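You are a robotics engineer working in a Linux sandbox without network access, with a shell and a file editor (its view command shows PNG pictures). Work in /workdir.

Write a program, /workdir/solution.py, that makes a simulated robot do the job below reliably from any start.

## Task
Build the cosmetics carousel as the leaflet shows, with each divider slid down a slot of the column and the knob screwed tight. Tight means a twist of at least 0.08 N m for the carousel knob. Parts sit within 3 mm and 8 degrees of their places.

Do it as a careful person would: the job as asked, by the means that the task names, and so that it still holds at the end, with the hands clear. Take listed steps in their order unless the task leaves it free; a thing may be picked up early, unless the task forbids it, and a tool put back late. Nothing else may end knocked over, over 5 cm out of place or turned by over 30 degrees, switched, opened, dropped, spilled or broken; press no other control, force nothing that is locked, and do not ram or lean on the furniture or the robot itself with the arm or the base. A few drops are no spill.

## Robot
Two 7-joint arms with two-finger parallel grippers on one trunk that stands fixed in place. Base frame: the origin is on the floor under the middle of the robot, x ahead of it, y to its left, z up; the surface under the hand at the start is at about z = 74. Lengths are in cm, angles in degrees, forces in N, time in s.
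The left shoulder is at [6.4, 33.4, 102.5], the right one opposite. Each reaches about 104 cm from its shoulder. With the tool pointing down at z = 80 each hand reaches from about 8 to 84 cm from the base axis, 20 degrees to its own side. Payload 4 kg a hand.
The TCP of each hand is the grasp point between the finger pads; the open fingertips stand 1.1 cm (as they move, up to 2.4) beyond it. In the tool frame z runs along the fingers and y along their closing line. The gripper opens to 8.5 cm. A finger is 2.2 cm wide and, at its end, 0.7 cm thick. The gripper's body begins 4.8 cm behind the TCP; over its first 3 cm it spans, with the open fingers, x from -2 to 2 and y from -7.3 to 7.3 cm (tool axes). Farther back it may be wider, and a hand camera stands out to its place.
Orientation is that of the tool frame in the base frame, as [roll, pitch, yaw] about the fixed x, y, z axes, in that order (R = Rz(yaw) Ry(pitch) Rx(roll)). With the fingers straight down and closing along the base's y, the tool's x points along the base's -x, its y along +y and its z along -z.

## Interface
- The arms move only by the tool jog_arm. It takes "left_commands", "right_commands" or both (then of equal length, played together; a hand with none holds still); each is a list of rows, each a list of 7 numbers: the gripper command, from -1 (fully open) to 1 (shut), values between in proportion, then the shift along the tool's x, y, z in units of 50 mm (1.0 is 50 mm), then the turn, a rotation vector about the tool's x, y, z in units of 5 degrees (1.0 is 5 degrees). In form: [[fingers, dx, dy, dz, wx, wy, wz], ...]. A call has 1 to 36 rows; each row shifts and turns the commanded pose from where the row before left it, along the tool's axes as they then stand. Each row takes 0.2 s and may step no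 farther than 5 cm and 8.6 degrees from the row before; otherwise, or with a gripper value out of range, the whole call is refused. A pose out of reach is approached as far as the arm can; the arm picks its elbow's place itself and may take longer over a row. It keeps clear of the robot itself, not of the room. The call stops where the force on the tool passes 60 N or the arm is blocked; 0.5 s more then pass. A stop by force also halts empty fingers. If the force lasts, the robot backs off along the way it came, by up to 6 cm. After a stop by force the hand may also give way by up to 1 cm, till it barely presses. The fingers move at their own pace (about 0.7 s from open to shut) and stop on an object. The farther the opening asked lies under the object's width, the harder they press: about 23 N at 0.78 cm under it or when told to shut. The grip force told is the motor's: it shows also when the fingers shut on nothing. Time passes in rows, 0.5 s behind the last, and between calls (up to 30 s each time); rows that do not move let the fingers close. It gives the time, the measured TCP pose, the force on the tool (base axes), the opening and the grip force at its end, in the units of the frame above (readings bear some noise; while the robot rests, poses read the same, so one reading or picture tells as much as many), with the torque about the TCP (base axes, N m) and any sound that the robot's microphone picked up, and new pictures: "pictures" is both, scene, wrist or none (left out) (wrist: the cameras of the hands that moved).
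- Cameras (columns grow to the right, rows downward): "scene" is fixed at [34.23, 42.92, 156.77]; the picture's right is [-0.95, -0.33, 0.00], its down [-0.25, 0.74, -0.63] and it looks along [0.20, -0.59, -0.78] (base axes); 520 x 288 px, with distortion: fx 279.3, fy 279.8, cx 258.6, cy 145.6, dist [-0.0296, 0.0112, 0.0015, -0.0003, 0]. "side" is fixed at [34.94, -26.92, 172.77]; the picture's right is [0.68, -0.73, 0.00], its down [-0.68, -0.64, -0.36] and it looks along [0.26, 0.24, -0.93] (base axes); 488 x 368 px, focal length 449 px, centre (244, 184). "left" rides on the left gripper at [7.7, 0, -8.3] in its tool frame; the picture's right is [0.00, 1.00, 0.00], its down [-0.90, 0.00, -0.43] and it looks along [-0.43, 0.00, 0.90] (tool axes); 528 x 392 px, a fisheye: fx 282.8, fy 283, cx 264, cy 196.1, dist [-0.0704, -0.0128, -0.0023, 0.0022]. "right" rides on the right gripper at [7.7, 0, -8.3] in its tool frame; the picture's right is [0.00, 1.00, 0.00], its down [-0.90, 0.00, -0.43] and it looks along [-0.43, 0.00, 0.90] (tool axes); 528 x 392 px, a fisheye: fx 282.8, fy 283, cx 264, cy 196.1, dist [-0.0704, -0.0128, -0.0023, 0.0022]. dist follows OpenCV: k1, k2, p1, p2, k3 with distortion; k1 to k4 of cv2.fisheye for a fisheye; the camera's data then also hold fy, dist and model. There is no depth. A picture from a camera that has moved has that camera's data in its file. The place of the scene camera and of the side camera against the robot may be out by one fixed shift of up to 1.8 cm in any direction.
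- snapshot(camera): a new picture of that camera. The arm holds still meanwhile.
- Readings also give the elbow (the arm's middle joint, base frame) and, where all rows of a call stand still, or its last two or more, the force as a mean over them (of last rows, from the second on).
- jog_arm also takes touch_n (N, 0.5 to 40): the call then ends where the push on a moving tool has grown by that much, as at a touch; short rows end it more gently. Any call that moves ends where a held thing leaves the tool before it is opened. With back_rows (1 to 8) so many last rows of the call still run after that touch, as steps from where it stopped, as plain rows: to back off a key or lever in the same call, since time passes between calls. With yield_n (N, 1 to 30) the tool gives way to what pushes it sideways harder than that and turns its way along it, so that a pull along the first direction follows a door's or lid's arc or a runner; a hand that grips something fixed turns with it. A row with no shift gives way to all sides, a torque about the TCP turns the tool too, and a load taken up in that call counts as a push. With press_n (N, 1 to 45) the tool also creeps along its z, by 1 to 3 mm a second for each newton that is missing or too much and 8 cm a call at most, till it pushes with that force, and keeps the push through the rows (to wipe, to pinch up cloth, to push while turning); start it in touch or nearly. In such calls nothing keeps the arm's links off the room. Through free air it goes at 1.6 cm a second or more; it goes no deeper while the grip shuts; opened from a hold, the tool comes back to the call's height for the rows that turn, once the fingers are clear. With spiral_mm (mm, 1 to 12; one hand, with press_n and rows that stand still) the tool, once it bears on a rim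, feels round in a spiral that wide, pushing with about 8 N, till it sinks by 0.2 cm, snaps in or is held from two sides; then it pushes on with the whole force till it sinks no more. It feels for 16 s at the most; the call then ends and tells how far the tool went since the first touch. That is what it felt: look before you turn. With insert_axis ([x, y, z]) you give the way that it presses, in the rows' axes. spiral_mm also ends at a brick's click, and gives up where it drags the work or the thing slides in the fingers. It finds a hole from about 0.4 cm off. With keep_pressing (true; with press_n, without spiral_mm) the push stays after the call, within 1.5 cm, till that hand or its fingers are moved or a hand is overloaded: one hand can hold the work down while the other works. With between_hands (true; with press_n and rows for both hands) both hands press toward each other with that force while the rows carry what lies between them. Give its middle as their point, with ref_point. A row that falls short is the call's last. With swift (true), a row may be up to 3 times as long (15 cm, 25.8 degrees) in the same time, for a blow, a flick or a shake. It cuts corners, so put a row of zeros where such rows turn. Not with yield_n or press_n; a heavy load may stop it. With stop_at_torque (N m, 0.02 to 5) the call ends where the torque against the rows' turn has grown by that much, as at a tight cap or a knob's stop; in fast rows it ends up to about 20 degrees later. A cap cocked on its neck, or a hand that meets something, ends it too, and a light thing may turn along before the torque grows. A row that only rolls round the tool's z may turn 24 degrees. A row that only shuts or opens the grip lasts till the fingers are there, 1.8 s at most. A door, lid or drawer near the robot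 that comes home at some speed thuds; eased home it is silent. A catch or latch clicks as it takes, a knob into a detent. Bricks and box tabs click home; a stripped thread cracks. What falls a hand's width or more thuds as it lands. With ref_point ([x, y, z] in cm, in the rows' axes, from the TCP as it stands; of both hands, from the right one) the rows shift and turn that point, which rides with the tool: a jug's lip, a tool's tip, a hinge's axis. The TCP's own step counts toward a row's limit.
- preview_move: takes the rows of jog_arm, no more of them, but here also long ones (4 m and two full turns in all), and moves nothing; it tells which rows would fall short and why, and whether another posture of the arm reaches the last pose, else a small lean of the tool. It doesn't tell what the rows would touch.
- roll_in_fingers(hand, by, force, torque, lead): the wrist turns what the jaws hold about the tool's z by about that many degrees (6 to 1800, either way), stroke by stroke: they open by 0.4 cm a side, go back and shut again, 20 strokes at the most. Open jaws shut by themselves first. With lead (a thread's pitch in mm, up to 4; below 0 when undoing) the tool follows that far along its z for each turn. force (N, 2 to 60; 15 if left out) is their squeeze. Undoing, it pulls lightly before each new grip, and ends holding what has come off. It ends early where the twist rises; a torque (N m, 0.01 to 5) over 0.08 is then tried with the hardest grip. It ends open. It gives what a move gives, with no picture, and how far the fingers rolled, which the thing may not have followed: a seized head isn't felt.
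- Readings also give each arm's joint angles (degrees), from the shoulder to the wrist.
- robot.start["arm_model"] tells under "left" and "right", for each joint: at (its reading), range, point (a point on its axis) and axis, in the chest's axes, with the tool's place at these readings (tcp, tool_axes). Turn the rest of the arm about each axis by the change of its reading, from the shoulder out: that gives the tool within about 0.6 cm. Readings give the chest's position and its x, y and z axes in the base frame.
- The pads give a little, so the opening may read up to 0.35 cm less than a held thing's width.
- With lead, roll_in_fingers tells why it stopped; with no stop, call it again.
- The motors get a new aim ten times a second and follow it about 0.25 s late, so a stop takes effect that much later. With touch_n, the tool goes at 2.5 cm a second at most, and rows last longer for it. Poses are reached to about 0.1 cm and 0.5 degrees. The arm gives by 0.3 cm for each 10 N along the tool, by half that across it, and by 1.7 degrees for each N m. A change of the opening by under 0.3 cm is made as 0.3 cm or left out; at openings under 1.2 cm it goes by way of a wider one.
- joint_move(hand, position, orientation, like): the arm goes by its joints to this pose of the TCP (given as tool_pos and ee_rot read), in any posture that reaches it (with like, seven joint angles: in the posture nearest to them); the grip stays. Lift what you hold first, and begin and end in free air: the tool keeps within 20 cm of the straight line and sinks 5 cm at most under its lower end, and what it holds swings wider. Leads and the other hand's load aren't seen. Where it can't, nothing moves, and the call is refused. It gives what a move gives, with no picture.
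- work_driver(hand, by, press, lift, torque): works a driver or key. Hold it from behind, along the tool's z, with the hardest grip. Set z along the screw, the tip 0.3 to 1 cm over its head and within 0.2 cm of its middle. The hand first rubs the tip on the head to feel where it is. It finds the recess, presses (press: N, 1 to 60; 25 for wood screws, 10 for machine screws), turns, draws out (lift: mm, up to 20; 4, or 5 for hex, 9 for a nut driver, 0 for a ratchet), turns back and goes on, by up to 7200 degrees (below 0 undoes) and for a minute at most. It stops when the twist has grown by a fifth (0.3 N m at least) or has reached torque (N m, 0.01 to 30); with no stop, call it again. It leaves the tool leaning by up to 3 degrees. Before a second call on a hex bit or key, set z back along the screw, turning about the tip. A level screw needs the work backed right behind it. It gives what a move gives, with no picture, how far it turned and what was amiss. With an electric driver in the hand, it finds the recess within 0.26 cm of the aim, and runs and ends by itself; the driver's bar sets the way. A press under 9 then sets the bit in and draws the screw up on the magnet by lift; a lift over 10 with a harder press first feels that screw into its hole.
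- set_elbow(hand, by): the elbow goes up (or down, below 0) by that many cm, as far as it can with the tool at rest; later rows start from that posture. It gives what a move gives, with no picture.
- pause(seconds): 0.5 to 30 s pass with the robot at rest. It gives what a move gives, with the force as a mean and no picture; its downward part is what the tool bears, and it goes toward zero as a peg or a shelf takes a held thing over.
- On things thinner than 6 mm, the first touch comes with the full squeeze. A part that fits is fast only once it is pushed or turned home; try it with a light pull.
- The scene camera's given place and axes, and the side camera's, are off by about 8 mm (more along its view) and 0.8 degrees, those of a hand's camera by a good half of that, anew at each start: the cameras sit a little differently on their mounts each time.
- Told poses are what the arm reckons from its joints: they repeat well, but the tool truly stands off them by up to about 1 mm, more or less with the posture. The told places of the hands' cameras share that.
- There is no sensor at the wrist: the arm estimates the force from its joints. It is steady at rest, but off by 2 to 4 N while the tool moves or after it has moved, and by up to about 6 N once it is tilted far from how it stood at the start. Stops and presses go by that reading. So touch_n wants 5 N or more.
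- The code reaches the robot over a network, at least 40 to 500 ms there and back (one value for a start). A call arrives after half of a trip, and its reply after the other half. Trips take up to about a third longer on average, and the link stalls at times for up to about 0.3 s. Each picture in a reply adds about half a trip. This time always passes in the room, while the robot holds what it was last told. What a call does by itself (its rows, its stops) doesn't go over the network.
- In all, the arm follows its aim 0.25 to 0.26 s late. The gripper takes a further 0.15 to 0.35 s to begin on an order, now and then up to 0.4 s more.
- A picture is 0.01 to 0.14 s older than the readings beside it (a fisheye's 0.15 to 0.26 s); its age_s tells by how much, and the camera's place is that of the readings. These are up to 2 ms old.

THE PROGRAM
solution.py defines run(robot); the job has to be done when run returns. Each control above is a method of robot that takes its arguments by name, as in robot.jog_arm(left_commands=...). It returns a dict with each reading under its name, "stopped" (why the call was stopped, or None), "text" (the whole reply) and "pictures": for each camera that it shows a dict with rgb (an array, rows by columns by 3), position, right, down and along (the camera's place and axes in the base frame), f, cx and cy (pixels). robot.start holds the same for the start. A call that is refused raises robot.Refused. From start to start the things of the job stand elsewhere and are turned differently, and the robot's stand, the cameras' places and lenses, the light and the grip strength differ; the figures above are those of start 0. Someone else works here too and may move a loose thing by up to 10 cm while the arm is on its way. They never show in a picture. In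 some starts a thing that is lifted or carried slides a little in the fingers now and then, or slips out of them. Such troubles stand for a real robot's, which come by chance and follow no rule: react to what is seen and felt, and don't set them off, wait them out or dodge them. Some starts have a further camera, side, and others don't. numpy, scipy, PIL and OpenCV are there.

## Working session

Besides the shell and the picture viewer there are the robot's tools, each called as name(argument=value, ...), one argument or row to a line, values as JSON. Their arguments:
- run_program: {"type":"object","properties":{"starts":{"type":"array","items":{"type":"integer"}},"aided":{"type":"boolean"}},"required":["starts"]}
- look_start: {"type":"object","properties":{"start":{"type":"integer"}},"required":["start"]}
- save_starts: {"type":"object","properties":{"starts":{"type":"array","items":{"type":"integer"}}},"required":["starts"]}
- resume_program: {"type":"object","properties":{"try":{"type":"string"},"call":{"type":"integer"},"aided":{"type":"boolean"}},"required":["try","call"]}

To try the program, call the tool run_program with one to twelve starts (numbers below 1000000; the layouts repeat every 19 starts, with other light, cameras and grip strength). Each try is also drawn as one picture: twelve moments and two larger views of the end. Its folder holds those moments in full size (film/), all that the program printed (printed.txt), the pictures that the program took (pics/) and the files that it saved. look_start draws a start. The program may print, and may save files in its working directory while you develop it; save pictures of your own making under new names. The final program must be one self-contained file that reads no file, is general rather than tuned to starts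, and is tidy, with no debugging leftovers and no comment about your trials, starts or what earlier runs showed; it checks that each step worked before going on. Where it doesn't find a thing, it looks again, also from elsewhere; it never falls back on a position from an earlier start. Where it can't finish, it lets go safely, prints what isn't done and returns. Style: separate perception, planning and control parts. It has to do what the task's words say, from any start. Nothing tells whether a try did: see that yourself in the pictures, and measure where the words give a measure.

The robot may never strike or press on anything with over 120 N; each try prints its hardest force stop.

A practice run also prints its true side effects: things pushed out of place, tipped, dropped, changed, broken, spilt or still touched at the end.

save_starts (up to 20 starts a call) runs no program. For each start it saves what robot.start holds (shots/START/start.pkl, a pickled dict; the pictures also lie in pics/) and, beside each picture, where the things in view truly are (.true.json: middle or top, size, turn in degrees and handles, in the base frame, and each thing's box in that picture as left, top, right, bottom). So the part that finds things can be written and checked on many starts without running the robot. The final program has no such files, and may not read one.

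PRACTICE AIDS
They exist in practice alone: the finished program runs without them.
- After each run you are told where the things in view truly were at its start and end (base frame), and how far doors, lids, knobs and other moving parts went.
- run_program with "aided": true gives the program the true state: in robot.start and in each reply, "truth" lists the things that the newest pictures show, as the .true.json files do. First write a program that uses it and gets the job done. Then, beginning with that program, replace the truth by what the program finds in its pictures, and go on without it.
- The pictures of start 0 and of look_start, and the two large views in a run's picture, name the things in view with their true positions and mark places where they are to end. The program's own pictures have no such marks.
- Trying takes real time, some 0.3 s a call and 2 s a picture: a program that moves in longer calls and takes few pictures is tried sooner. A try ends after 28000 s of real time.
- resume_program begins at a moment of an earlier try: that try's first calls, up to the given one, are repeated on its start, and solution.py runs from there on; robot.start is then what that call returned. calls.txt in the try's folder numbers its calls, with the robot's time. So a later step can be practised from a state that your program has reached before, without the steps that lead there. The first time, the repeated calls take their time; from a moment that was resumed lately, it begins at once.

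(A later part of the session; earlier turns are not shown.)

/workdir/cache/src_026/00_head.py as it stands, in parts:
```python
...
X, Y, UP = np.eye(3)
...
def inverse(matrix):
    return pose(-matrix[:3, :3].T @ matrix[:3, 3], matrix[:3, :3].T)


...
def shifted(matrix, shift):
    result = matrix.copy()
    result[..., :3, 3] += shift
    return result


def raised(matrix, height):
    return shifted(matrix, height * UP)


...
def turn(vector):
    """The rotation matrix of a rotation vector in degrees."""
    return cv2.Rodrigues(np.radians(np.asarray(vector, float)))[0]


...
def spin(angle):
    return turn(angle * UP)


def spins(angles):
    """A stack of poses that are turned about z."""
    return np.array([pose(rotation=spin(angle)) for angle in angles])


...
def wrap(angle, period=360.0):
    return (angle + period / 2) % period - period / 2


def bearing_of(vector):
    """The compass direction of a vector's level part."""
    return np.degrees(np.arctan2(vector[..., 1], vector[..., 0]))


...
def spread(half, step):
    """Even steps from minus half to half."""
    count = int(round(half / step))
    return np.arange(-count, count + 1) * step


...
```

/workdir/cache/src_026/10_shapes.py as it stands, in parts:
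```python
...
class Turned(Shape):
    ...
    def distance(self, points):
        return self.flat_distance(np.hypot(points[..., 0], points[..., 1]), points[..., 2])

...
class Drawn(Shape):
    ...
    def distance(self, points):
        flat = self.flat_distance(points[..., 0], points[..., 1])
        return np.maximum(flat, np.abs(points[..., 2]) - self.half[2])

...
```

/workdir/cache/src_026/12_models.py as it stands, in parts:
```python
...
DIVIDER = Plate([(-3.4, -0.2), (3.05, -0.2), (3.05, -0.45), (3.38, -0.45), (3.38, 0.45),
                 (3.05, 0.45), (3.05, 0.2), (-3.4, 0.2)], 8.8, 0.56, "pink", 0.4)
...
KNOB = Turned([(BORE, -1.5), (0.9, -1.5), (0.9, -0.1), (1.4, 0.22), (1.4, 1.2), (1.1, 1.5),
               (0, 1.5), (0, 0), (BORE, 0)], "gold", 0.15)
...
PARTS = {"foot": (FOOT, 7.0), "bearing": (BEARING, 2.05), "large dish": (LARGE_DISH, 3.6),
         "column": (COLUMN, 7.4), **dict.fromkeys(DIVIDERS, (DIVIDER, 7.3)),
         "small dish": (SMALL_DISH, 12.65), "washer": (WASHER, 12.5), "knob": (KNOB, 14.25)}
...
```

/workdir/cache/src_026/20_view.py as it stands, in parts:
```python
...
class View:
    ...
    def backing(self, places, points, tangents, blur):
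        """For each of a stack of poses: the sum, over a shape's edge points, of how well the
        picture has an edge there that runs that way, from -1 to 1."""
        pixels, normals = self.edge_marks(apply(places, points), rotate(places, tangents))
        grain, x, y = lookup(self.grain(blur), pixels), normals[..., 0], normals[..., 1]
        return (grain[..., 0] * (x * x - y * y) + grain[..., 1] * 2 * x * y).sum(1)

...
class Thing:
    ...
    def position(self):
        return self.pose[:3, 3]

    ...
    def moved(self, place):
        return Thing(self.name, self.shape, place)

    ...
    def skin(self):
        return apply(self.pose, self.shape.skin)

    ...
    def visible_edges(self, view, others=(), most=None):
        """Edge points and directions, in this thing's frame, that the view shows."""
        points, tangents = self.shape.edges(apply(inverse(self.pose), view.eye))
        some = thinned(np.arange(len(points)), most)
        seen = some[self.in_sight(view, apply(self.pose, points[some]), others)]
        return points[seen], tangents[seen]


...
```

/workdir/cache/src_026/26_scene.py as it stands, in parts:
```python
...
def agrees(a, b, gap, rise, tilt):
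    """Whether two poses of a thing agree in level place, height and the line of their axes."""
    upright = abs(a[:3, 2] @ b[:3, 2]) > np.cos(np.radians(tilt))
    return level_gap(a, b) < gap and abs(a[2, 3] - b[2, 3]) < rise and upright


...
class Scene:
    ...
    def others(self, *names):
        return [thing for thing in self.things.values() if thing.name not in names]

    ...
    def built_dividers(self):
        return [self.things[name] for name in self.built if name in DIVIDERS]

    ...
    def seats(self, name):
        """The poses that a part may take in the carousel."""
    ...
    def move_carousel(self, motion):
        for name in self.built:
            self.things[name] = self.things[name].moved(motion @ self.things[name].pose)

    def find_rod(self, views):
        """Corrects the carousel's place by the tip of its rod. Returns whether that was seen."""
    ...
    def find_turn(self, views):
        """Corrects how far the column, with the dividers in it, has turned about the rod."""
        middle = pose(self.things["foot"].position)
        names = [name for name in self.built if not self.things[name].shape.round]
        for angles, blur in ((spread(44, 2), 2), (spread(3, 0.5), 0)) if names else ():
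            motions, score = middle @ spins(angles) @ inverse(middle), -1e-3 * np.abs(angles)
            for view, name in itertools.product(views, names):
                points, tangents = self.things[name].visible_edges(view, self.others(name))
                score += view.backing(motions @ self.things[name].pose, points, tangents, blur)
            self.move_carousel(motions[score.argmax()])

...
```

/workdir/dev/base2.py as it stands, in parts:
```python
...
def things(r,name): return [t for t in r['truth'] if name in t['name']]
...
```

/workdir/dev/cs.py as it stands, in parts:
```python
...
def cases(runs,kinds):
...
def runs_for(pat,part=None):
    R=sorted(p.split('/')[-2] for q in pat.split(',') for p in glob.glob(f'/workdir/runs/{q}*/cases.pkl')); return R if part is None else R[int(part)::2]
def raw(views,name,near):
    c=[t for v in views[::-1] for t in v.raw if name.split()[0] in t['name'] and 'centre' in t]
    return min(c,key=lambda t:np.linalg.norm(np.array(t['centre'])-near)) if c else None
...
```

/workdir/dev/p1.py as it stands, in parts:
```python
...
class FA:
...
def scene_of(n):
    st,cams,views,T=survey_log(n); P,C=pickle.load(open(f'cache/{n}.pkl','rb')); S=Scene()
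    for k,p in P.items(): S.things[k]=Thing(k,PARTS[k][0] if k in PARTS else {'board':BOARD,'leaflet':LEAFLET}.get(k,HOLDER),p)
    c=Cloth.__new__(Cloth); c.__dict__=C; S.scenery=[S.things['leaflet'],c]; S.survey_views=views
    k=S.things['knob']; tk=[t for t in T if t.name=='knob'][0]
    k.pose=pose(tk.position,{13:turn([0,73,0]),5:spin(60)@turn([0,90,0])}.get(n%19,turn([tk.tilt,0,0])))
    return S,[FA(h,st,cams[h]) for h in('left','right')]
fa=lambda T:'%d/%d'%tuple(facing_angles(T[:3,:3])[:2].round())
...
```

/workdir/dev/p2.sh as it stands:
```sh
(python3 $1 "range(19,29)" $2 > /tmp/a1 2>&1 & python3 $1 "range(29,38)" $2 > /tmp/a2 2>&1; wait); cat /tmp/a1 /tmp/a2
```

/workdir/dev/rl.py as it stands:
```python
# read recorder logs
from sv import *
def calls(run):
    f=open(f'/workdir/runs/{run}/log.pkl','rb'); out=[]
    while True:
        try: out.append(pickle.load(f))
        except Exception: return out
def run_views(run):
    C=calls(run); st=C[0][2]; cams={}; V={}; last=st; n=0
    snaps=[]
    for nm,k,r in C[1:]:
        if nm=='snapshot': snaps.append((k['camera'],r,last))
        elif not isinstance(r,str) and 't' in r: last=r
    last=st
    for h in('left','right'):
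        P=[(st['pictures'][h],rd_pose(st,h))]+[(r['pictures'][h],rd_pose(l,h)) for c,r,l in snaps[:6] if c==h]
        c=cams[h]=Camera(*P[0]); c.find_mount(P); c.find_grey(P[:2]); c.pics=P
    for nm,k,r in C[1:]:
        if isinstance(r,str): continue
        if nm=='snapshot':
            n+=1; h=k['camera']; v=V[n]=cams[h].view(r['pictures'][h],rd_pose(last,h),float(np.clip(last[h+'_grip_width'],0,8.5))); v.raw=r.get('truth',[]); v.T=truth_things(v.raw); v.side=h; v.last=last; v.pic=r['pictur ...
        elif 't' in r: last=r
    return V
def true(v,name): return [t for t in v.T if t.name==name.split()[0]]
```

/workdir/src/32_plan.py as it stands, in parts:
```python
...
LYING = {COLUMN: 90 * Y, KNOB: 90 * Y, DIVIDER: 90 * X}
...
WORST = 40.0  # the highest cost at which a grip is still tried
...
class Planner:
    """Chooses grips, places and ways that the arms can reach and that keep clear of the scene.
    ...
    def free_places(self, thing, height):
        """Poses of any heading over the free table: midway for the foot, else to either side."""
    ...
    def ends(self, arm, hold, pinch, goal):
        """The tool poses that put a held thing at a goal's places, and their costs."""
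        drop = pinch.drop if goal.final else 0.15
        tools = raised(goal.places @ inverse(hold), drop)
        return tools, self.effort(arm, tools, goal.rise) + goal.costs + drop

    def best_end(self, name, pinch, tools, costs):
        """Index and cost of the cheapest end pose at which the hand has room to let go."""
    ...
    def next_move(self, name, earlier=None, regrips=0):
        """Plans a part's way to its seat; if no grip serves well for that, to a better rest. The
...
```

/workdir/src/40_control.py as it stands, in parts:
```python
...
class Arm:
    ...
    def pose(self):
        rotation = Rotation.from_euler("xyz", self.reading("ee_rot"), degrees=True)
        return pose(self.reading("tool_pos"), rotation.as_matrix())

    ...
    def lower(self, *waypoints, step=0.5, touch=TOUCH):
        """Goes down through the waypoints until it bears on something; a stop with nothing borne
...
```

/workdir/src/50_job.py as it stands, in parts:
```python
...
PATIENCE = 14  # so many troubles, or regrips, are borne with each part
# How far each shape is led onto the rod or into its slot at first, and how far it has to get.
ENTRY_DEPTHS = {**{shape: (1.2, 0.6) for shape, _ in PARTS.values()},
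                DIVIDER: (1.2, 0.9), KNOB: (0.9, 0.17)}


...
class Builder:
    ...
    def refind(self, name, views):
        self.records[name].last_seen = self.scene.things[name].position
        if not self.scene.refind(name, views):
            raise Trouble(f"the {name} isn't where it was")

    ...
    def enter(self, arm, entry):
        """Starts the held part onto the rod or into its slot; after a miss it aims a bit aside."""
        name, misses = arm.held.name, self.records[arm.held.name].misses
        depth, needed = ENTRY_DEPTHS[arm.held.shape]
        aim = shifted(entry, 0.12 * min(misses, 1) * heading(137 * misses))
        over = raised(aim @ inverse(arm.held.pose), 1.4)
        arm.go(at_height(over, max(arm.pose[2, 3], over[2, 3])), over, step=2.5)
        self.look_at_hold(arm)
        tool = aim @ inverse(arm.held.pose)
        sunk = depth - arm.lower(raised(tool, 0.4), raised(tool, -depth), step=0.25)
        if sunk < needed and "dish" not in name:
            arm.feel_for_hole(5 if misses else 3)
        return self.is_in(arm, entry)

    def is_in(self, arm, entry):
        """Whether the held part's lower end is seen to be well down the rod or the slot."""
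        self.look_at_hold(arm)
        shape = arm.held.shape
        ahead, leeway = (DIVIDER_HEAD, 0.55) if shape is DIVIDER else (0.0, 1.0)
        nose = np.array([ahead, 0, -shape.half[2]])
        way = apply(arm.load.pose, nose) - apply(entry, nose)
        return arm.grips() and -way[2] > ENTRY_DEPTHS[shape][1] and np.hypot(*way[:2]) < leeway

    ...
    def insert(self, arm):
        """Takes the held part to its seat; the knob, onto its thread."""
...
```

```bash
cd /workdir; cat > /tmp/e.py <<'EOF'
import sys; sys.path.insert(0,'dev'); from ed import ed
ed('50',
'''# How far each shape is led onto the rod or into its slot at first, and how far it has to get.
ENTRY_DEPTHS = {**{shape: (1.2, 0.6) for shape, _ in PARTS.values()},
                DIVIDER: (1.2, 0.9), KNOB: (0.9, 0.17)}
''','''# How far each shape is led onto the rod or into its slot at first, short of what depth it feels
# for the hole, and how deep it then has to be seen.
Depths = collections.namedtuple("Depths", "led felt seen")
DEPTHS = {**{shape: Depths(1.2, 0.7, 0.6) for shape, _ in PARTS.values()},
          DIVIDER: Depths(1.2, 0.98, 0.9), KNOB: Depths(0.9, 0.38, 0.17)}
''',
'''        depth, needed = ENTRY_DEPTHS[arm.held.shape]
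''','''        depths = DEPTHS[arm.held.shape]
''',
'''        sunk = depth - arm.lower(raised(tool, 0.4), raised(tool, -depth), step=0.25)
        if sunk < needed and "dish" not in name:
''','''        sunk = depths.led - arm.lower(raised(tool, 0.4), raised(tool, -depths.led), step=0.25)
        if sunk < depths.felt and "dish" not in name:
''',
'''-way[2] > ENTRY_DEPTHS[shape][1] and''','''-way[2] > DEPTHS[shape].seen and''')
EOF
python3 /tmp/e.py
cat > dev/w5.py <<'EOF'
from cs import *
def turn_only(S,views,names,passes):
    middle = pose(S.things["foot"].position); tot=0
    for angles, blur, ns in passes:
        motions, score = middle @ spins(angles) @ inverse(middle), -1e-3 * np.abs(angles)
        for view, name in itertools.product(views, ns):
            points, tangents = S.things[name].visible_edges(view, S.others(name))
            score += view.backing(motions @ S.things[name].pose, points, tangents, blur)
        S.move_carousel(motions[score.argmax()])
    return bearing_of(S.things['column'].pose[:3,0])
import copy
for c in cases(runs_for('011,013,014,015,026',sys.argv[1]),['carousel']):
    S=c['scene']; V=c['views']
    if not 0<len(S.built_dividers())<4 or not V[0].held: continue
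    if not S.find_rod(V): print(c['id'],'norod'); continue
    t=raw(V,'column',S.things['column'].position)
    if t is None or t['tilt']%180>3 and t['tilt']%180<177: continue
    names=[n for n in S.built if not S.things[n].shape.round]
    keep={k:v.moved(v.pose.copy()) for k,v in S.things.items()}
    out=[]
    for passes in ([(spread(44,2),2,names),(spread(3,.5),0,names)],[(spread(44,2),2,names),(spread(7,.5),0,['column'])],[(spread(44,2),2,names),(spread(7,.5),1,['column']),(spread(1.5,.5),0,['column'])]):
        S.things={k:v.moved(v.pose.copy()) for k,v in keep.items()}
        y=turn_only(S,V,names,passes); out.append(wrap(y-t['yaw'],90))
    print(c['id'],len(names)-1,np.round(out,1),flush=True)
EOF
timeout 500 sh -c '(python3 dev/w5.py 0 > /tmp/a1 2>&1 & python3 dev/w5.py 1 > /tmp/a2 2>&1; wait)'; cat /tmp/a1 /tmp/a2 | paste - - -
```

```text
11_21/130 1 [ 0.5 -0.  -0. ]	11_21/151 2 [-0.5 -0.5 -0.5]	11_21/173 3 [1. 1. 1.]
11_29/264 1 [-0.5 -0.5 -0.5]	11_29/295 1 [0.5 1.  1. ]	11_29/319 2 [0. 0. 0.]
11_29/340 3 [1.  0.5 0.5]	11_29/349 3 [-0.5 -1.  -1. ]	11_43/132 1 [0.5 0.5 0.5]
11_43/155 2 [ 0.5 -0.5 -0.5]	11_43/165 2 [1. 0. 0.]	11_43/190 3 [0.5 0.  0. ]
13_29/153 1 [0.5 0.  0. ]	13_29/175 2 [ 1.  -0.5 -0.5]	13_29/223 3 [1. 1. 1.]
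13_43/136 1 [0.  0.5 0.5]	13_43/162 2 [-0.5 -1.  -1. ]	13_43/186 3 [0.5 0.5 0.5]
14_39/312 1 [-1. -0. -0.]	15_41/219 1 [0. 1. 1.]	15_41/293 2 [-0.5  0.   0. ]
26_1000/149 1 [1.  0.5 0.5]	26_1000/171 2 [-0.5  0.   0. ]	26_1000/194 3 [ 3.5 -0.5 -0.5]
26_1002/132 1 [0.5 0.  0. ]	26_1002/154 2 [ 0.  -0.5 -0.5]	26_1002/177 3 [ 1.  -0.5 -0.5]
26_1002/199 3 [-0.1 -0.6 -0.1]	26_1023/132 1 [ 0.  -0.5 -0.5]	26_1023/156 2 [ 0.  -0.5 -0.5]
26_1023/181 3 [ 3.5 -0.5 -0.5]	26_1084/132 1 [0.5 0.5 0.5]	26_1084/154 2 [0.  0.5 0.5]
26_1084/176 3 [ 1. -1. -1.]	26_1084/188 3 [-0.5  0.   0. ]	26_1084/223 3 [-4.5 -0.  -0. ]
26_1084/235 3 [-1.5  0.   0. ]	11_24/130 1 [0.5 0.  0. ]	11_24/153 2 [1. 0. 0.]
11_24/176 3 [-1.  0.  0.]	11_47/155 1 [-0.5 -0.5 -0.5]	13_38/223 1 [1. 3. 3.]
13_38/247 2 [-0.5 -1.  -1. ]	13_38/269 3 [-1.5 -0.5 -0.5]	13_47/152 1 [-0.5  0.5  0.5]
13_47/174 2 [-0.5  0.5  0.5]	13_47/196 3 [0.5 0.5 0.5]	13_47/208 3 [0.5 1.  0.5]
13_47/220 3 [-2.   0.  -0.5]	14_40/288 1 [0. 0. 0.]	14_40/429 3 [-1.5  0.   0. ]
15_42/214 1 [0.5 0.5 0.5]	15_42/268 2 [1. 0. 0.]	26_1001/132 1 [0.  0.5 0.5]
26_1001/156 2 [ 1.5 -1.  -1. ]	26_1001/180 3 [-1.5  0.   0. ]	26_101/134 1 [0.5 0.  0. ]
26_101/156 2 [0.  0.5 0.5]	26_101/196 3 [1. 0. 0.]	26_1064/134 1 [-1.5 -0.5 -0.5]
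26_1064/156 2 [-1.  -0.5 -0.5]	26_1064/179 3 [0.5 0.  0. ]	26_111/164 1 [0. 0. 0.]
26_111/186 2 [0. 0. 0.]	26_111/208 3 [0.5 0.5 0.5]	
```

```bash
cd /workdir; python3 - <<'EOF'
s=open('dev/w5.py').read()
s=s.replace("for angles, blur, ns in passes:","for angles, blur, w in passes:").replace("itertools.product(views, ns)","itertools.product(views, names)").replace("score += view.backing","score += (1 if name=='column' else w)*view.backing")
s=s.replace("([(spread(44,2),2,names),(spread(3,.5),0,names)],[(spread(44,2),2,names),(spread(7,.5),0,['column'])],[(spread(44,2),2,names),(spread(7,.5),1,['column']),(spread(1.5,.5),0,['column'])])","[[(spread(44,2),2,1),(spread(7,.5),0,w)] for w in (0,.15,.3)]")
open('dev/w5.py','w').write(s)
EOF
timeout 500 sh -c '(python3 dev/w5.py 0 > /tmp/a1 2>&1 & python3 dev/w5.py 1 > /tmp/a2 2>&1; wait)'; cat /tmp/a1 /tmp/a2 | tr -d '[]' | awk '{for(i=3;i<=5;i++){s[i]+=$i*$i; if($i*$i>m[i])m[i]=$i*$i}; n++; if($3*$3>1.1||$4*$4>1.1||$5*$5>1.1)print} END{for(i=3;i<=5;i++)print sqrt(s[i]/n),sqrt(m[i])}'; sh dev/p2.sh dev/p1.py
```

```text
13_38/223 1 3.  3.5 3.5
13_47/220 3  0.  -1.  -1.5
0.636819 3
0.668063 3.5
0.715327 3.5
0 4 colL -159/55>-90/-35 knoR 45/0>60/0
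1 6 beaL 1/0>-15/0@45,21 colL -2/0>0/0 knoR 0/0>45/0
2 4 colL -19/12>0/12 knoR 0/0>45/0
3 4 colL -15/0>-90/0 knoR 0/12>75/12@42,23 knoR 62/0>45/0
4 4 colL -34/0>0/0 knoR 30/0>60/0
5 4 colL 35/12>-90/12 knoL -120/55>45/-35@41,-23 knoL -57/0>-45/0
6 4 colL -20/0>0/0 knoR 0/0>45/0
7 5 colL -32/-36>-135/55@41,-23 colL -45/0>-90/0 knoR 60/-12>15/-12@40,-23 knoR 15/0>45/0
8 4 colL -40/0>0/0 knoR 0/0>45/0
9 5 colL -27/0>-90/0 knoL -90/63>60/-27@50,-23 knoR -120/-45>105/45@52,22 knoL -15/0>-45/0
10 5 colL 0/24>-135/63@41,-21 colL -45/0>-90/0 knoR 60/0>45/0
11 5 colL 27/0>0/0 knoR 30/24>75/24@46,23 knoL -9/0>-45/0
12 4 colL -31/0>0/0 knoR 30/0>45/0
13 5 colL -53/12>-90/12 knoR 0/24>90/7@41,24 knoL 90/-45>-135/45@41,-23 knoL -60/0>-45/0
14 5 colL -17/24>0/24 knoR 75/-36>120/54@52,23 knoL 120/-45>-120/45@52,-22 knoR 11/0>45/0
15 4 colL 32/0>-90/0 knoR 60/-25>15/-25@40,-23 knoR 16/0>45/0
16 4 colL 53/0>0/0 knoR 0/24>60/24@51,23 knoL -17/0>-45/0
17 4 colL 42/24>-90/24 knoR 0/0>45/0
18 4 colL -29/12>0/12 knoR 75/0>45/0
```

```bash
cd /workdir; cat > /tmp/e.py <<'EOF'
import sys; sys.path.insert(0,'dev'); from ed import ed
ed('26',
'''        """Corrects how far the column, with the dividers in it, has turned about the rod."""
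        middle = pose(self.things["foot"].position)
        names = [name for name in self.built if not self.things[name].shape.round]
        for angles, blur in ((spread(44, 2), 2), (spread(3, 0.5), 0)) if names else ():
''','''        """Corrects how far the column has turned about the rod: roughly by the dividers in it,
        which have some play, and then by itself."""
        middle = pose(self.things["foot"].position)
        turning = [name for name in self.built if not self.things[name].shape.round]
        stages = ((turning, spread(44, 2), 2), (["column"], spread(7, 0.5), 0))
        for names, angles, blur in stages if turning else ():
''')
EOF
python3 /tmp/e.py
cat > dev/w6.py <<'EOF'
# lying/tumbled parts anywhere: how many moves does the planner need?
from cs import *
from p1 import FA,fa,scene_of
def chain(S,arms,name,rng=None):
    PL=Planner(S,arms); out=[]
    for k in range(6):
        p=PL.next_move(name,None,k)
        if not p: out.append('NOPLAN'); return out
        a=p.arm; th=S.things.pop(name); E_=PL.ends(a,p.hold,p.pinch,p.goal); i=PL.best_end(name,p.pinch,*E_)[0]; end=E_[0][i]
        S.things[name]=th.moved(p.goal.places[i])
        if rng is not None and not p.goal.final: S.things[name].pose=shifted(S.things[name].pose,rng.normal(0,.3,3)*[1,1,0])
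        out.append(f"{a.side[0].upper()} {fa(p.tool)}>{fa(end)}"+('' if p.goal.final else '@%d,%d'%tuple(end[:2,3])+('^' if abs(p.goal.places[i][2,2])>.9 else '_')))
        if p.goal.final: return out
        PL.failed+=[end]*(k+1>2)
    return out+['LONG']
if __name__=='__main__':
  if sys.argv[1]=='r':
    run='026_start1001'; C=[c for c in cases([run],['refind']) if c['call'] in (241,258)]
    st=calls(run)[0][2]; sv=[v for k,v in run_views(run).items() if k<=6]
    for c in C:
        S=c['scene']; V=c['views']; S.survey_views=sv
        cams={v.side:v.cam for v in S.survey_views}; arms=[FA(h,st,cams[h]) for h in('left','right')]
        S.refind('knob',V); print(c['id'],chain(S,arms,'knob'))
  else:
    for n in eval(sys.argv[1]):
      rng=np.random.default_rng(n)
      for name in ('knob','column','divider 3'):
        S,arms=scene_of(n); PL=Planner(S,arms)
        th=S.things[name]
        for nm in PARTS:
            if nm==name: break
            S.things[nm].pose=PL.free_places(S.things[nm],7)[0] if nm=='foot' else S.seats(nm)[0]; S.built.append(nm)
        for tr in range(30):
            xy=S.things['board'].position[:2]+rng.uniform([-25,-30],[10,30]); onb=S.things['board'].distance(np.array([[*xy,74.5]]))[0]<0
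            tip=pose(rotation=turn(LYING[th.shape])); h=np.abs(tip[2,:3])@th.shape.half
            th.pose=pose([*xy,74+h+.9*onb],spin(rng.uniform(0,360)))@tip
            if S.distance(th.skin()+.3*UP,[name]).min()>0.1 and np.min([o.distance(th.skin()).min() for o in S.others(name,'board')])>3: break
        t0=time.time(); print(n%19,name,th.position.round(),chain(S,arms,name,rng),round(time.time()-t0),flush=True)
EOF
python3 dev/w6.py r; timeout 550 sh dev/p2.sh dev/w6.py
```

```text
26_1001/241 ['R -5/12>60/-5@40,-23_', 'L -120/55>45/-35@41,-23^', 'R 15/0>45/0']
26_1001/258 ['R 15/-12>60/-12@40,-23_', 'L -120/55>45/-35@41,-23^', 'R 15/0>45/0']
0 knob [51. 16. 76.] ['L 99/-45>-135/45@42,-20^', 'R 15/0>60/0'] 0
0 column [64. -8. 77.] ['R -68/55>-90/-35'] 0
0 divider 3 [68. 16. 75.] ['L 67/55>90/-35'] 0
1 knob [60. -1. 76.] ['R 26/0>-30/0@45,-24_', 'R -30/0>-30/0@45,-24_', 'R -30/0>-30/0@45,-24_', 'R -30/-36>120/54@47,22^', 'L -15/0>-45/0'] 1
1 column [63.  8. 77.] ['L 48/45>90/-45'] 0
1 divider 3 [66. 12. 75.] ['L -102/-25>-90/65'] 0
2 knob [69.  6. 76.] ['R 76/63>15/-27@46,-23^', 'R 15/0>45/0'] 0
2 column [64. -3. 77.] ['L 0/45>90/-45'] 0
2 divider 3 [63. -4. 75.] ['L -21/24>90/-66'] 0
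3 knob [60. -2. 76.] ['L -4/12>-90/12@40,-24_', 'R -90/-45>135/45@42,23^', 'L -15/0>-45/0'] 1
3 column [65. -5. 77.] ['L 37/24>90/-66'] 0
3 divider 3 [50. 25. 75.] ['L -130/-36>-90/54'] 0
4 knob [61. 14. 76.] ['L 46/-36>-135/54@41,-23^', 'R 15/0>60/0'] 0
4 column [ 43. -12.  76.] ['R -102/-45>90/45'] 0
4 divider 3 [58. 20. 75.] ['R 97/55>-90/-35'] 0
5 knob [54.  4. 76.] ['R 25/0>45/0@41,23_', 'L -135/-45>-135/45@41,-23^', 'R 15/0>45/0'] 1
5 column [38. 18. 76.] ['L -143/-45>-90/45'] 0
5 divider 3 [62. 14. 75.] ['L 120/-36>-90/54'] 0
6 knob [ 52. -30.  75.] ['L -102/55>60/-35@51,-23^', 'R 15/0>45/0'] 0
6 column [81. 17. 77.] ['L 44/63>90/-27'] 0
6 divider 3 [59. 17. 75.] ['L 143/-45>-90/45'] 0
7 knob [61. 19. 76.] ['L -163/-45>-135/45@41,-23^', 'R 15/0>45/0'] 0
7 column [70.  1. 77.] ['R 73/55>-90/-35'] 0
7 divider 3 [48. 24. 75.] ['L -3/0>-45/0@43,21_', 'R 135/55>-90/-35'] 0
8 knob [ 42. -13.  75.] ['R -74/-12>-30/-12@45,-23_', 'R 150/-36>120/54@47,22^', 'L -15/0>-45/0'] 1
8 column [54. 20. 77.] ['R 97/63>90/-27'] 0
8 divider 3 [69.  2. 75.] ['R -37/55>-90/-35'] 0
9 knob [76. 13. 76.] ['L -84/24>-75/24@50,-24_', 'R 105/63>15/-27@51,-23^', 'R 15/0>45/0'] 0
9 column [78. 18. 77.] ['L 31/63>0/-27'] 0
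9 divider 3 [79. -8. 75.] ['R 70/55>-90/-35'] 0
10 knob [ 46. -33.  75.] ['R 7/-36>120/54@44,36^', 'L 0/0>-45/0'] 0
10 column [71. 11. 77.] ['L 47/63>0/-27'] 0
10 divider 3 [37. 17. 74.] ['L 70/-36>-90/54'] 0
11 knob [62. 22. 76.] ['L -48/-25>-120/65@46,-22^', 'R 15/0>45/0'] 0
11 column [68. 12. 77.] ['L -92/63>90/-27'] 0
11 divider 3 [59. 28. 75.] ['L 146/-45>-90/45'] 0
12 knob [ 78. -26.  76.] ['R -118/-45>120/45@52,23^', 'L -15/0>-45/0'] 0
12 column [47. 21. 76.] ['R 143/35>-90/-55'] 0
12 divider 3 [64.  8. 75.] ['L -56/0>-60/0@52,20_', 'L -60/-36>-90/54'] 1
13 knob [70. 10. 76.] ['L -61/12>-90/12@40,-24_', 'R -90/-45>135/45@42,23^', 'L -15/0>-45/0'] 0
13 column [56. -5. 77.] ['L -125/63>0/-27'] 0
13 divider 3 [65. 28. 75.] ['L 148/-36>-90/54'] 0
14 knob [62.  4. 76.] ['L -33/0>-60/0@52,23_', 'R 120/55>-75/-35@52,23^', 'L -15/0>-45/0'] 1
14 column [74. 18. 77.] ['R 7/63>-90/-27'] 0
14 divider 3 [65. -4. 75.] ['R -126/-45>0/45'] 0
15 knob [37. 27. 75.] ['L 87/-45>-135/45@41,-23^', 'R 15/0>45/0'] 0
15 column [67. 29. 77.] ['R 8/63>0/-27'] 0
15 divider 3 [70. 30. 75.] ['L -26/-12>-15/-12@31,27_', 'L -15/-36>-90/54'] 1
16 knob [ 80. -19.  76.] ['R 0/12>45/12@52,24_', 'L 45/-36>-120/54@51,-22^', 'R 15/0>45/0'] 1
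16 column [ 54. -20.  76.] ['R -108/-45>90/45'] 0
16 divider 3 [52. 20. 74.] ['L -145/-36>-90/54'] 0
17 knob [51. 16. 76.] ['L -176/-45>-135/45@41,-23^', 'R 15/0>45/0'] 0
17 column [59. 31. 77.] ['L 78/63>0/-27'] 0
17 divider 3 [53. 23. 75.] ['L -168/-36>-90/54'] 0
18 knob [66. 20. 76.] ['L 25/0>15/0@47,24_', 'L 15/-36>-120/54@46,-22^', 'R 15/0>45/0'] 1
18 column [45. 31. 76.] ['L -108/-45>-90/45'] 0
18 divider 3 [42. 31. 74.] ['R 130/55>-90/-35'] 0
```

```bash
cd /workdir; cat > /tmp/e.py <<'EOF'
import sys; sys.path.insert(0,'dev'); from ed import ed
ed('32',
'''            costs.append(least)
''','''            costs.append(least + WORST * agrees(place, thing.pose, 4, 1, 20))
''',
'''        """The goal of laying a part on the free table, turned so that it can be stood up next; a
        divider, so that it can go from there into a free slot."""
''','''        """The goal of laying a part on the free table, otherwise than it lies and so that it can be
        stood up next; a divider, so that it can go from there into a free slot."""
''')
EOF
python3 /tmp/e.py; python3 dev/w6.py r; timeout 550 sh dev/p2.sh dev/w6.py | awk -F"'" 'NF>5'; sh dev/p2.sh dev/p1.py | grep -c "NO"; python3 dev/unused.py; awk 'length>100' src/*.py
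```

```text
26_1001/241 ['R -5/12>60/-5@40,-23_', 'L -120/55>45/-35@41,-23^', 'R 15/0>45/0']
26_1001/258 ['R 15/-12>60/-12@40,-23_', 'L -120/55>45/-35@41,-23^', 'R 15/0>45/0']
1 knob [60. -1. 76.] ['R 26/0>-30/0@45,-24_', 'R -30/0>60/0@45,-23_', 'L -120/55>60/-35@45,-23^', 'R 15/0>45/0'] 1
3 knob [60. -2. 76.] ['L -4/12>-90/12@40,-24_', 'R -90/-45>135/45@42,23^', 'L -15/0>-45/0'] 0
5 knob [54.  4. 76.] ['R 25/0>45/0@41,23_', 'L -135/-45>-135/45@41,-23^', 'R 15/0>45/0'] 1
8 knob [ 42. -13.  75.] ['R -74/-12>-30/-12@45,-23_', 'R 150/-36>120/54@47,22^', 'L -15/0>-45/0'] 1
9 knob [76. 13. 76.] ['L -84/24>-75/24@50,-24_', 'R 105/63>15/-27@51,-23^', 'R 15/0>45/0'] 0
13 knob [70. 10. 76.] ['L -61/12>-90/12@40,-24_', 'R -90/-45>135/45@42,23^', 'L -15/0>-45/0'] 0
14 knob [62.  4. 76.] ['L -33/0>-60/0@52,23_', 'R 120/55>-75/-35@52,23^', 'L -15/0>-45/0'] 0
16 knob [ 80. -19.  76.] ['R 0/12>45/12@52,24_', 'L 45/-36>-120/54@51,-22^', 'R 15/0>45/0'] 0
18 knob [66. 20. 76.] ['L 25/0>15/0@47,24_', 'L 15/-36>-120/54@46,-22^', 'R 15/0>45/0'] 1
0
unused ['_']
undefined set()
attrs {'all', 'suppress', 'dataclass', 'from_euler', 'get', 'as_matrix', 'reverse', 'mean', 'solve', 'sort', 'normal', 'inv', 'T', 'join', 'as_euler', 'headings', 'default_rng', 'remove', 'astype', 'items', 'led', 'transpose', 'from_rotvec', 'felt', 'min', 'tolist', 'Refused', 'fromkeys', 'sum', 'argmin', 'max', 'as_rotvec', 'ndim', 'snapshot', '_replace', 'uniform', 'final', 'pop', 'reshape', 'append', 'norm', 'namedtuple', 'accumulate', 'from_matrix', 'svd', 'argmax', 'permutation', 'any'}
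spacing 'u_cache(maxsize=None)\ndef hand_skin(width):\n '
spacing 'u_cache(maxsize=None)\ndef halo(shape, gap):\n '
spacing 'dataclasses.dataclass\nclass Record:\n    """What'
```

```bash
cd /workdir; cat src/00_head.py | head -110; sed -n 1,60p src/22_camera.py
```

```text
"""Builds the cosmetics carousel: foot, bearing, large dish, column, four dividers, small dish,
washer and knob, in the leaflet's order.

Lengths are in cm, angles in degrees, poses are 4 x 4 matrices in the base frame. The file has
these parts: geometry, models, perception, planning, control, and the job itself.
"""
import collections
import contextlib
import copy
import dataclasses
import functools
import itertools

import cv2
import numpy as np
from scipy import ndimage
from scipy.spatial.transform import Rotation

# ==================================================================================================
# Geometry
# ==================================================================================================

X, Y, UP = np.eye(3)
TOOL_DOWN = np.diag([1.0, -1.0, -1.0])


def pose(position=(0, 0, 0), rotation=None):
    matrix = np.eye(4)
    matrix[:3, 3] = position
    if rotation is not None:
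        matrix[:3, :3] = rotation
    return matrix


def inverse(matrix):
    return pose(-matrix[:3, :3].T @ matrix[:3, 3], matrix[:3, :3].T)


def apply(matrix, points):
    """Moves points by a pose; a stack of poses gives a stack of point sets."""
    if matrix.ndim == 2:
        return points @ matrix[:3, :3].T + matrix[:3, 3]
    return points @ matrix[:, :3, :3].transpose(0, 2, 1) + matrix[:, None, :3, 3]


def rotate(matrix, directions):
    """Turns directions by a pose, or by each of a stack of poses."""
    return directions @ np.swapaxes(matrix[..., :3, :3], -1, -2)


def shifted(matrix, shift):
    result = matrix.copy()
    result[..., :3, 3] += shift
    return result


def raised(matrix, height):
    return shifted(matrix, height * UP)


def at_height(matrix, z):
    return raised(matrix, z - matrix[2, 3])


def turn(vector):
    """The rotation matrix of a rotation vector in degrees."""
    return cv2.Rodrigues(np.radians(np.asarray(vector, float)))[0]


def turn_vector(rotation):
    return Rotation.from_matrix(rotation).as_rotvec(degrees=True)


def spin(angle):
    return turn(angle * UP)


def spins(angles):
    """A stack of poses that are turned about z."""
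    return np.array([pose(rotation=spin(angle)) for angle in angles])


def unit(vector):
    return vector / np.maximum(np.linalg.norm(vector, axis=-1, keepdims=True), 1e-9)


def wrap(angle, period=360.0):
    return (angle + period / 2) % period - period / 2


def bearing_of(vector):
    """The compass direction of a vector's level part."""
    return np.degrees(np.arctan2(vector[..., 1], vector[..., 0]))


def heading(angle):
    return spin(angle)[:, 0]


def upright_at(position, place):
    """An upright pose at a position, with the heading of another pose."""
    return pose(position, spin(bearing_of(place[:3, 0])))


def angle_between(a, b):
    return float(np.degrees(np.arccos(np.clip(unit(a) @ unit(b), -1, 1))))


def turn_onto(a, b):
    """The shortest rotation that takes direction a to direction b."""
class Camera:
    """A hand camera. Where it truly sits on the hand is found from the open fingers' outline, and
    its colour cast from the bare table. A shot is a picture with the tool's pose."""

    def __init__(self, picture, tool):
        self.told_mount = inverse(tool) @ told_pose(picture)
        self.mount, self.grey, self.first_shot = self.told_mount, None, (picture, tool)

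    def view(self, picture, tool, width=OPEN):
        return View(picture, self.mount, tool, width, self.grey)

    def foresee(self, tool, width):
        """A stand-in for the view from a tool pose; only its geometry is of use."""
        return self.view(self.first_shot[0], tool, width)

    def find_mount(self, shots):
        """Shifts and turns the camera until the fingers' outline lies on their dark edges."""
        views = [View(picture, self.told_mount, np.eye(4), OPEN) for picture, _ in shots]
        eye = pose(views[0].eye)
        ends = np.concatenate([FINGER_OUTLINE[:, ::-1], FINGER_OUTLINE * [1, -1, 1]])
        points = np.linspace(ends[:, 0], ends[:, 1], 8).reshape(-1, 3) - eye[:3, 3]
        tangents = np.tile(unit(ends[:, 1] - ends[:, 0]), (8, 1))
        shifts = apply(self.told_mount, grid(spread(1.8, 0.15), spread(1.8, 0.15), spread(3, 0.3)))
        pixels, normals = views[0].edge_marks(points[48:144] + shifts[:, None], tangents[48:144])
        contrasts = [lookup(view.tones(), pixels + 3 * normals)
                     - lookup(view.tones(), pixels - 3 * normals) for view in views]
        scores = sum(np.tanh(contrast.mean(2) / 30) for contrast in contrasts).mean(1)
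        place = pose(shifts[scores.argmax()])
        for reach, widths in ((8, (8, 6, 4)), (6, (4, 3, 3)), (4, (3, 2, 1.5)),
                              (2.5, (1.0, 0.7, 0.5, 0.5))):
            seen = views[0].in_frame(views[0].project(apply(place, points)), reach + 2)
            marks = [Marks(view, place, points[seen], tangents[seen], reach, rising=True)
                     for view in views]
            place = settle(marks, place, eye, [0.7] * 6, widths)
        self.mount = eye @ inverse(place) @ self.told_mount

    def find_grey(self, shots):
        """The commonest nearly colourless tone on the near part of the table."""
        points, samples = grid(np.arange(28.0, 50), np.arange(-50.0, 50), [TABLE_GUESS]), []
        for view in (self.view(*shot) for shot in shots):
            pixels = view.project(points)
            samples.append(lookup(view.rgb, pixels[lookup(view.clear(), pixels) > 0.99]))
        samples = np.vstack(samples).astype(float) + 4
        tints = np.log(samples[:, [0, 2]] / samples[:, [1]])
        usable = (np.abs(tints).max(1) < 0.25) & (samples.min(1) > 70) & (samples.max(1) < 250)
        self.grey = np.median(samples[usable], 0) if usable.any() else np.full(3, 190.0)
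```

```bash
cd /workdir; cat src/*.py > solution.py; cp -r src cache/src_027; python3 -m pyflakes solution.py; python3 -c "
import importlib.util as u; s=u.spec_from_file_location('s','solution.py'); m=u.module_from_spec(s); s.loader.exec_module(m); print('ok', m.DEPTHS[m.KNOB])"; grep -n "truth\|open(\|pickle\|_P(" solution.py; wc -l solution.py
```

```text
ok Depths(led=0.9, felt=0.38, seen=0.17)
2383 solution.py
python3.13: No module named pyflakes
```

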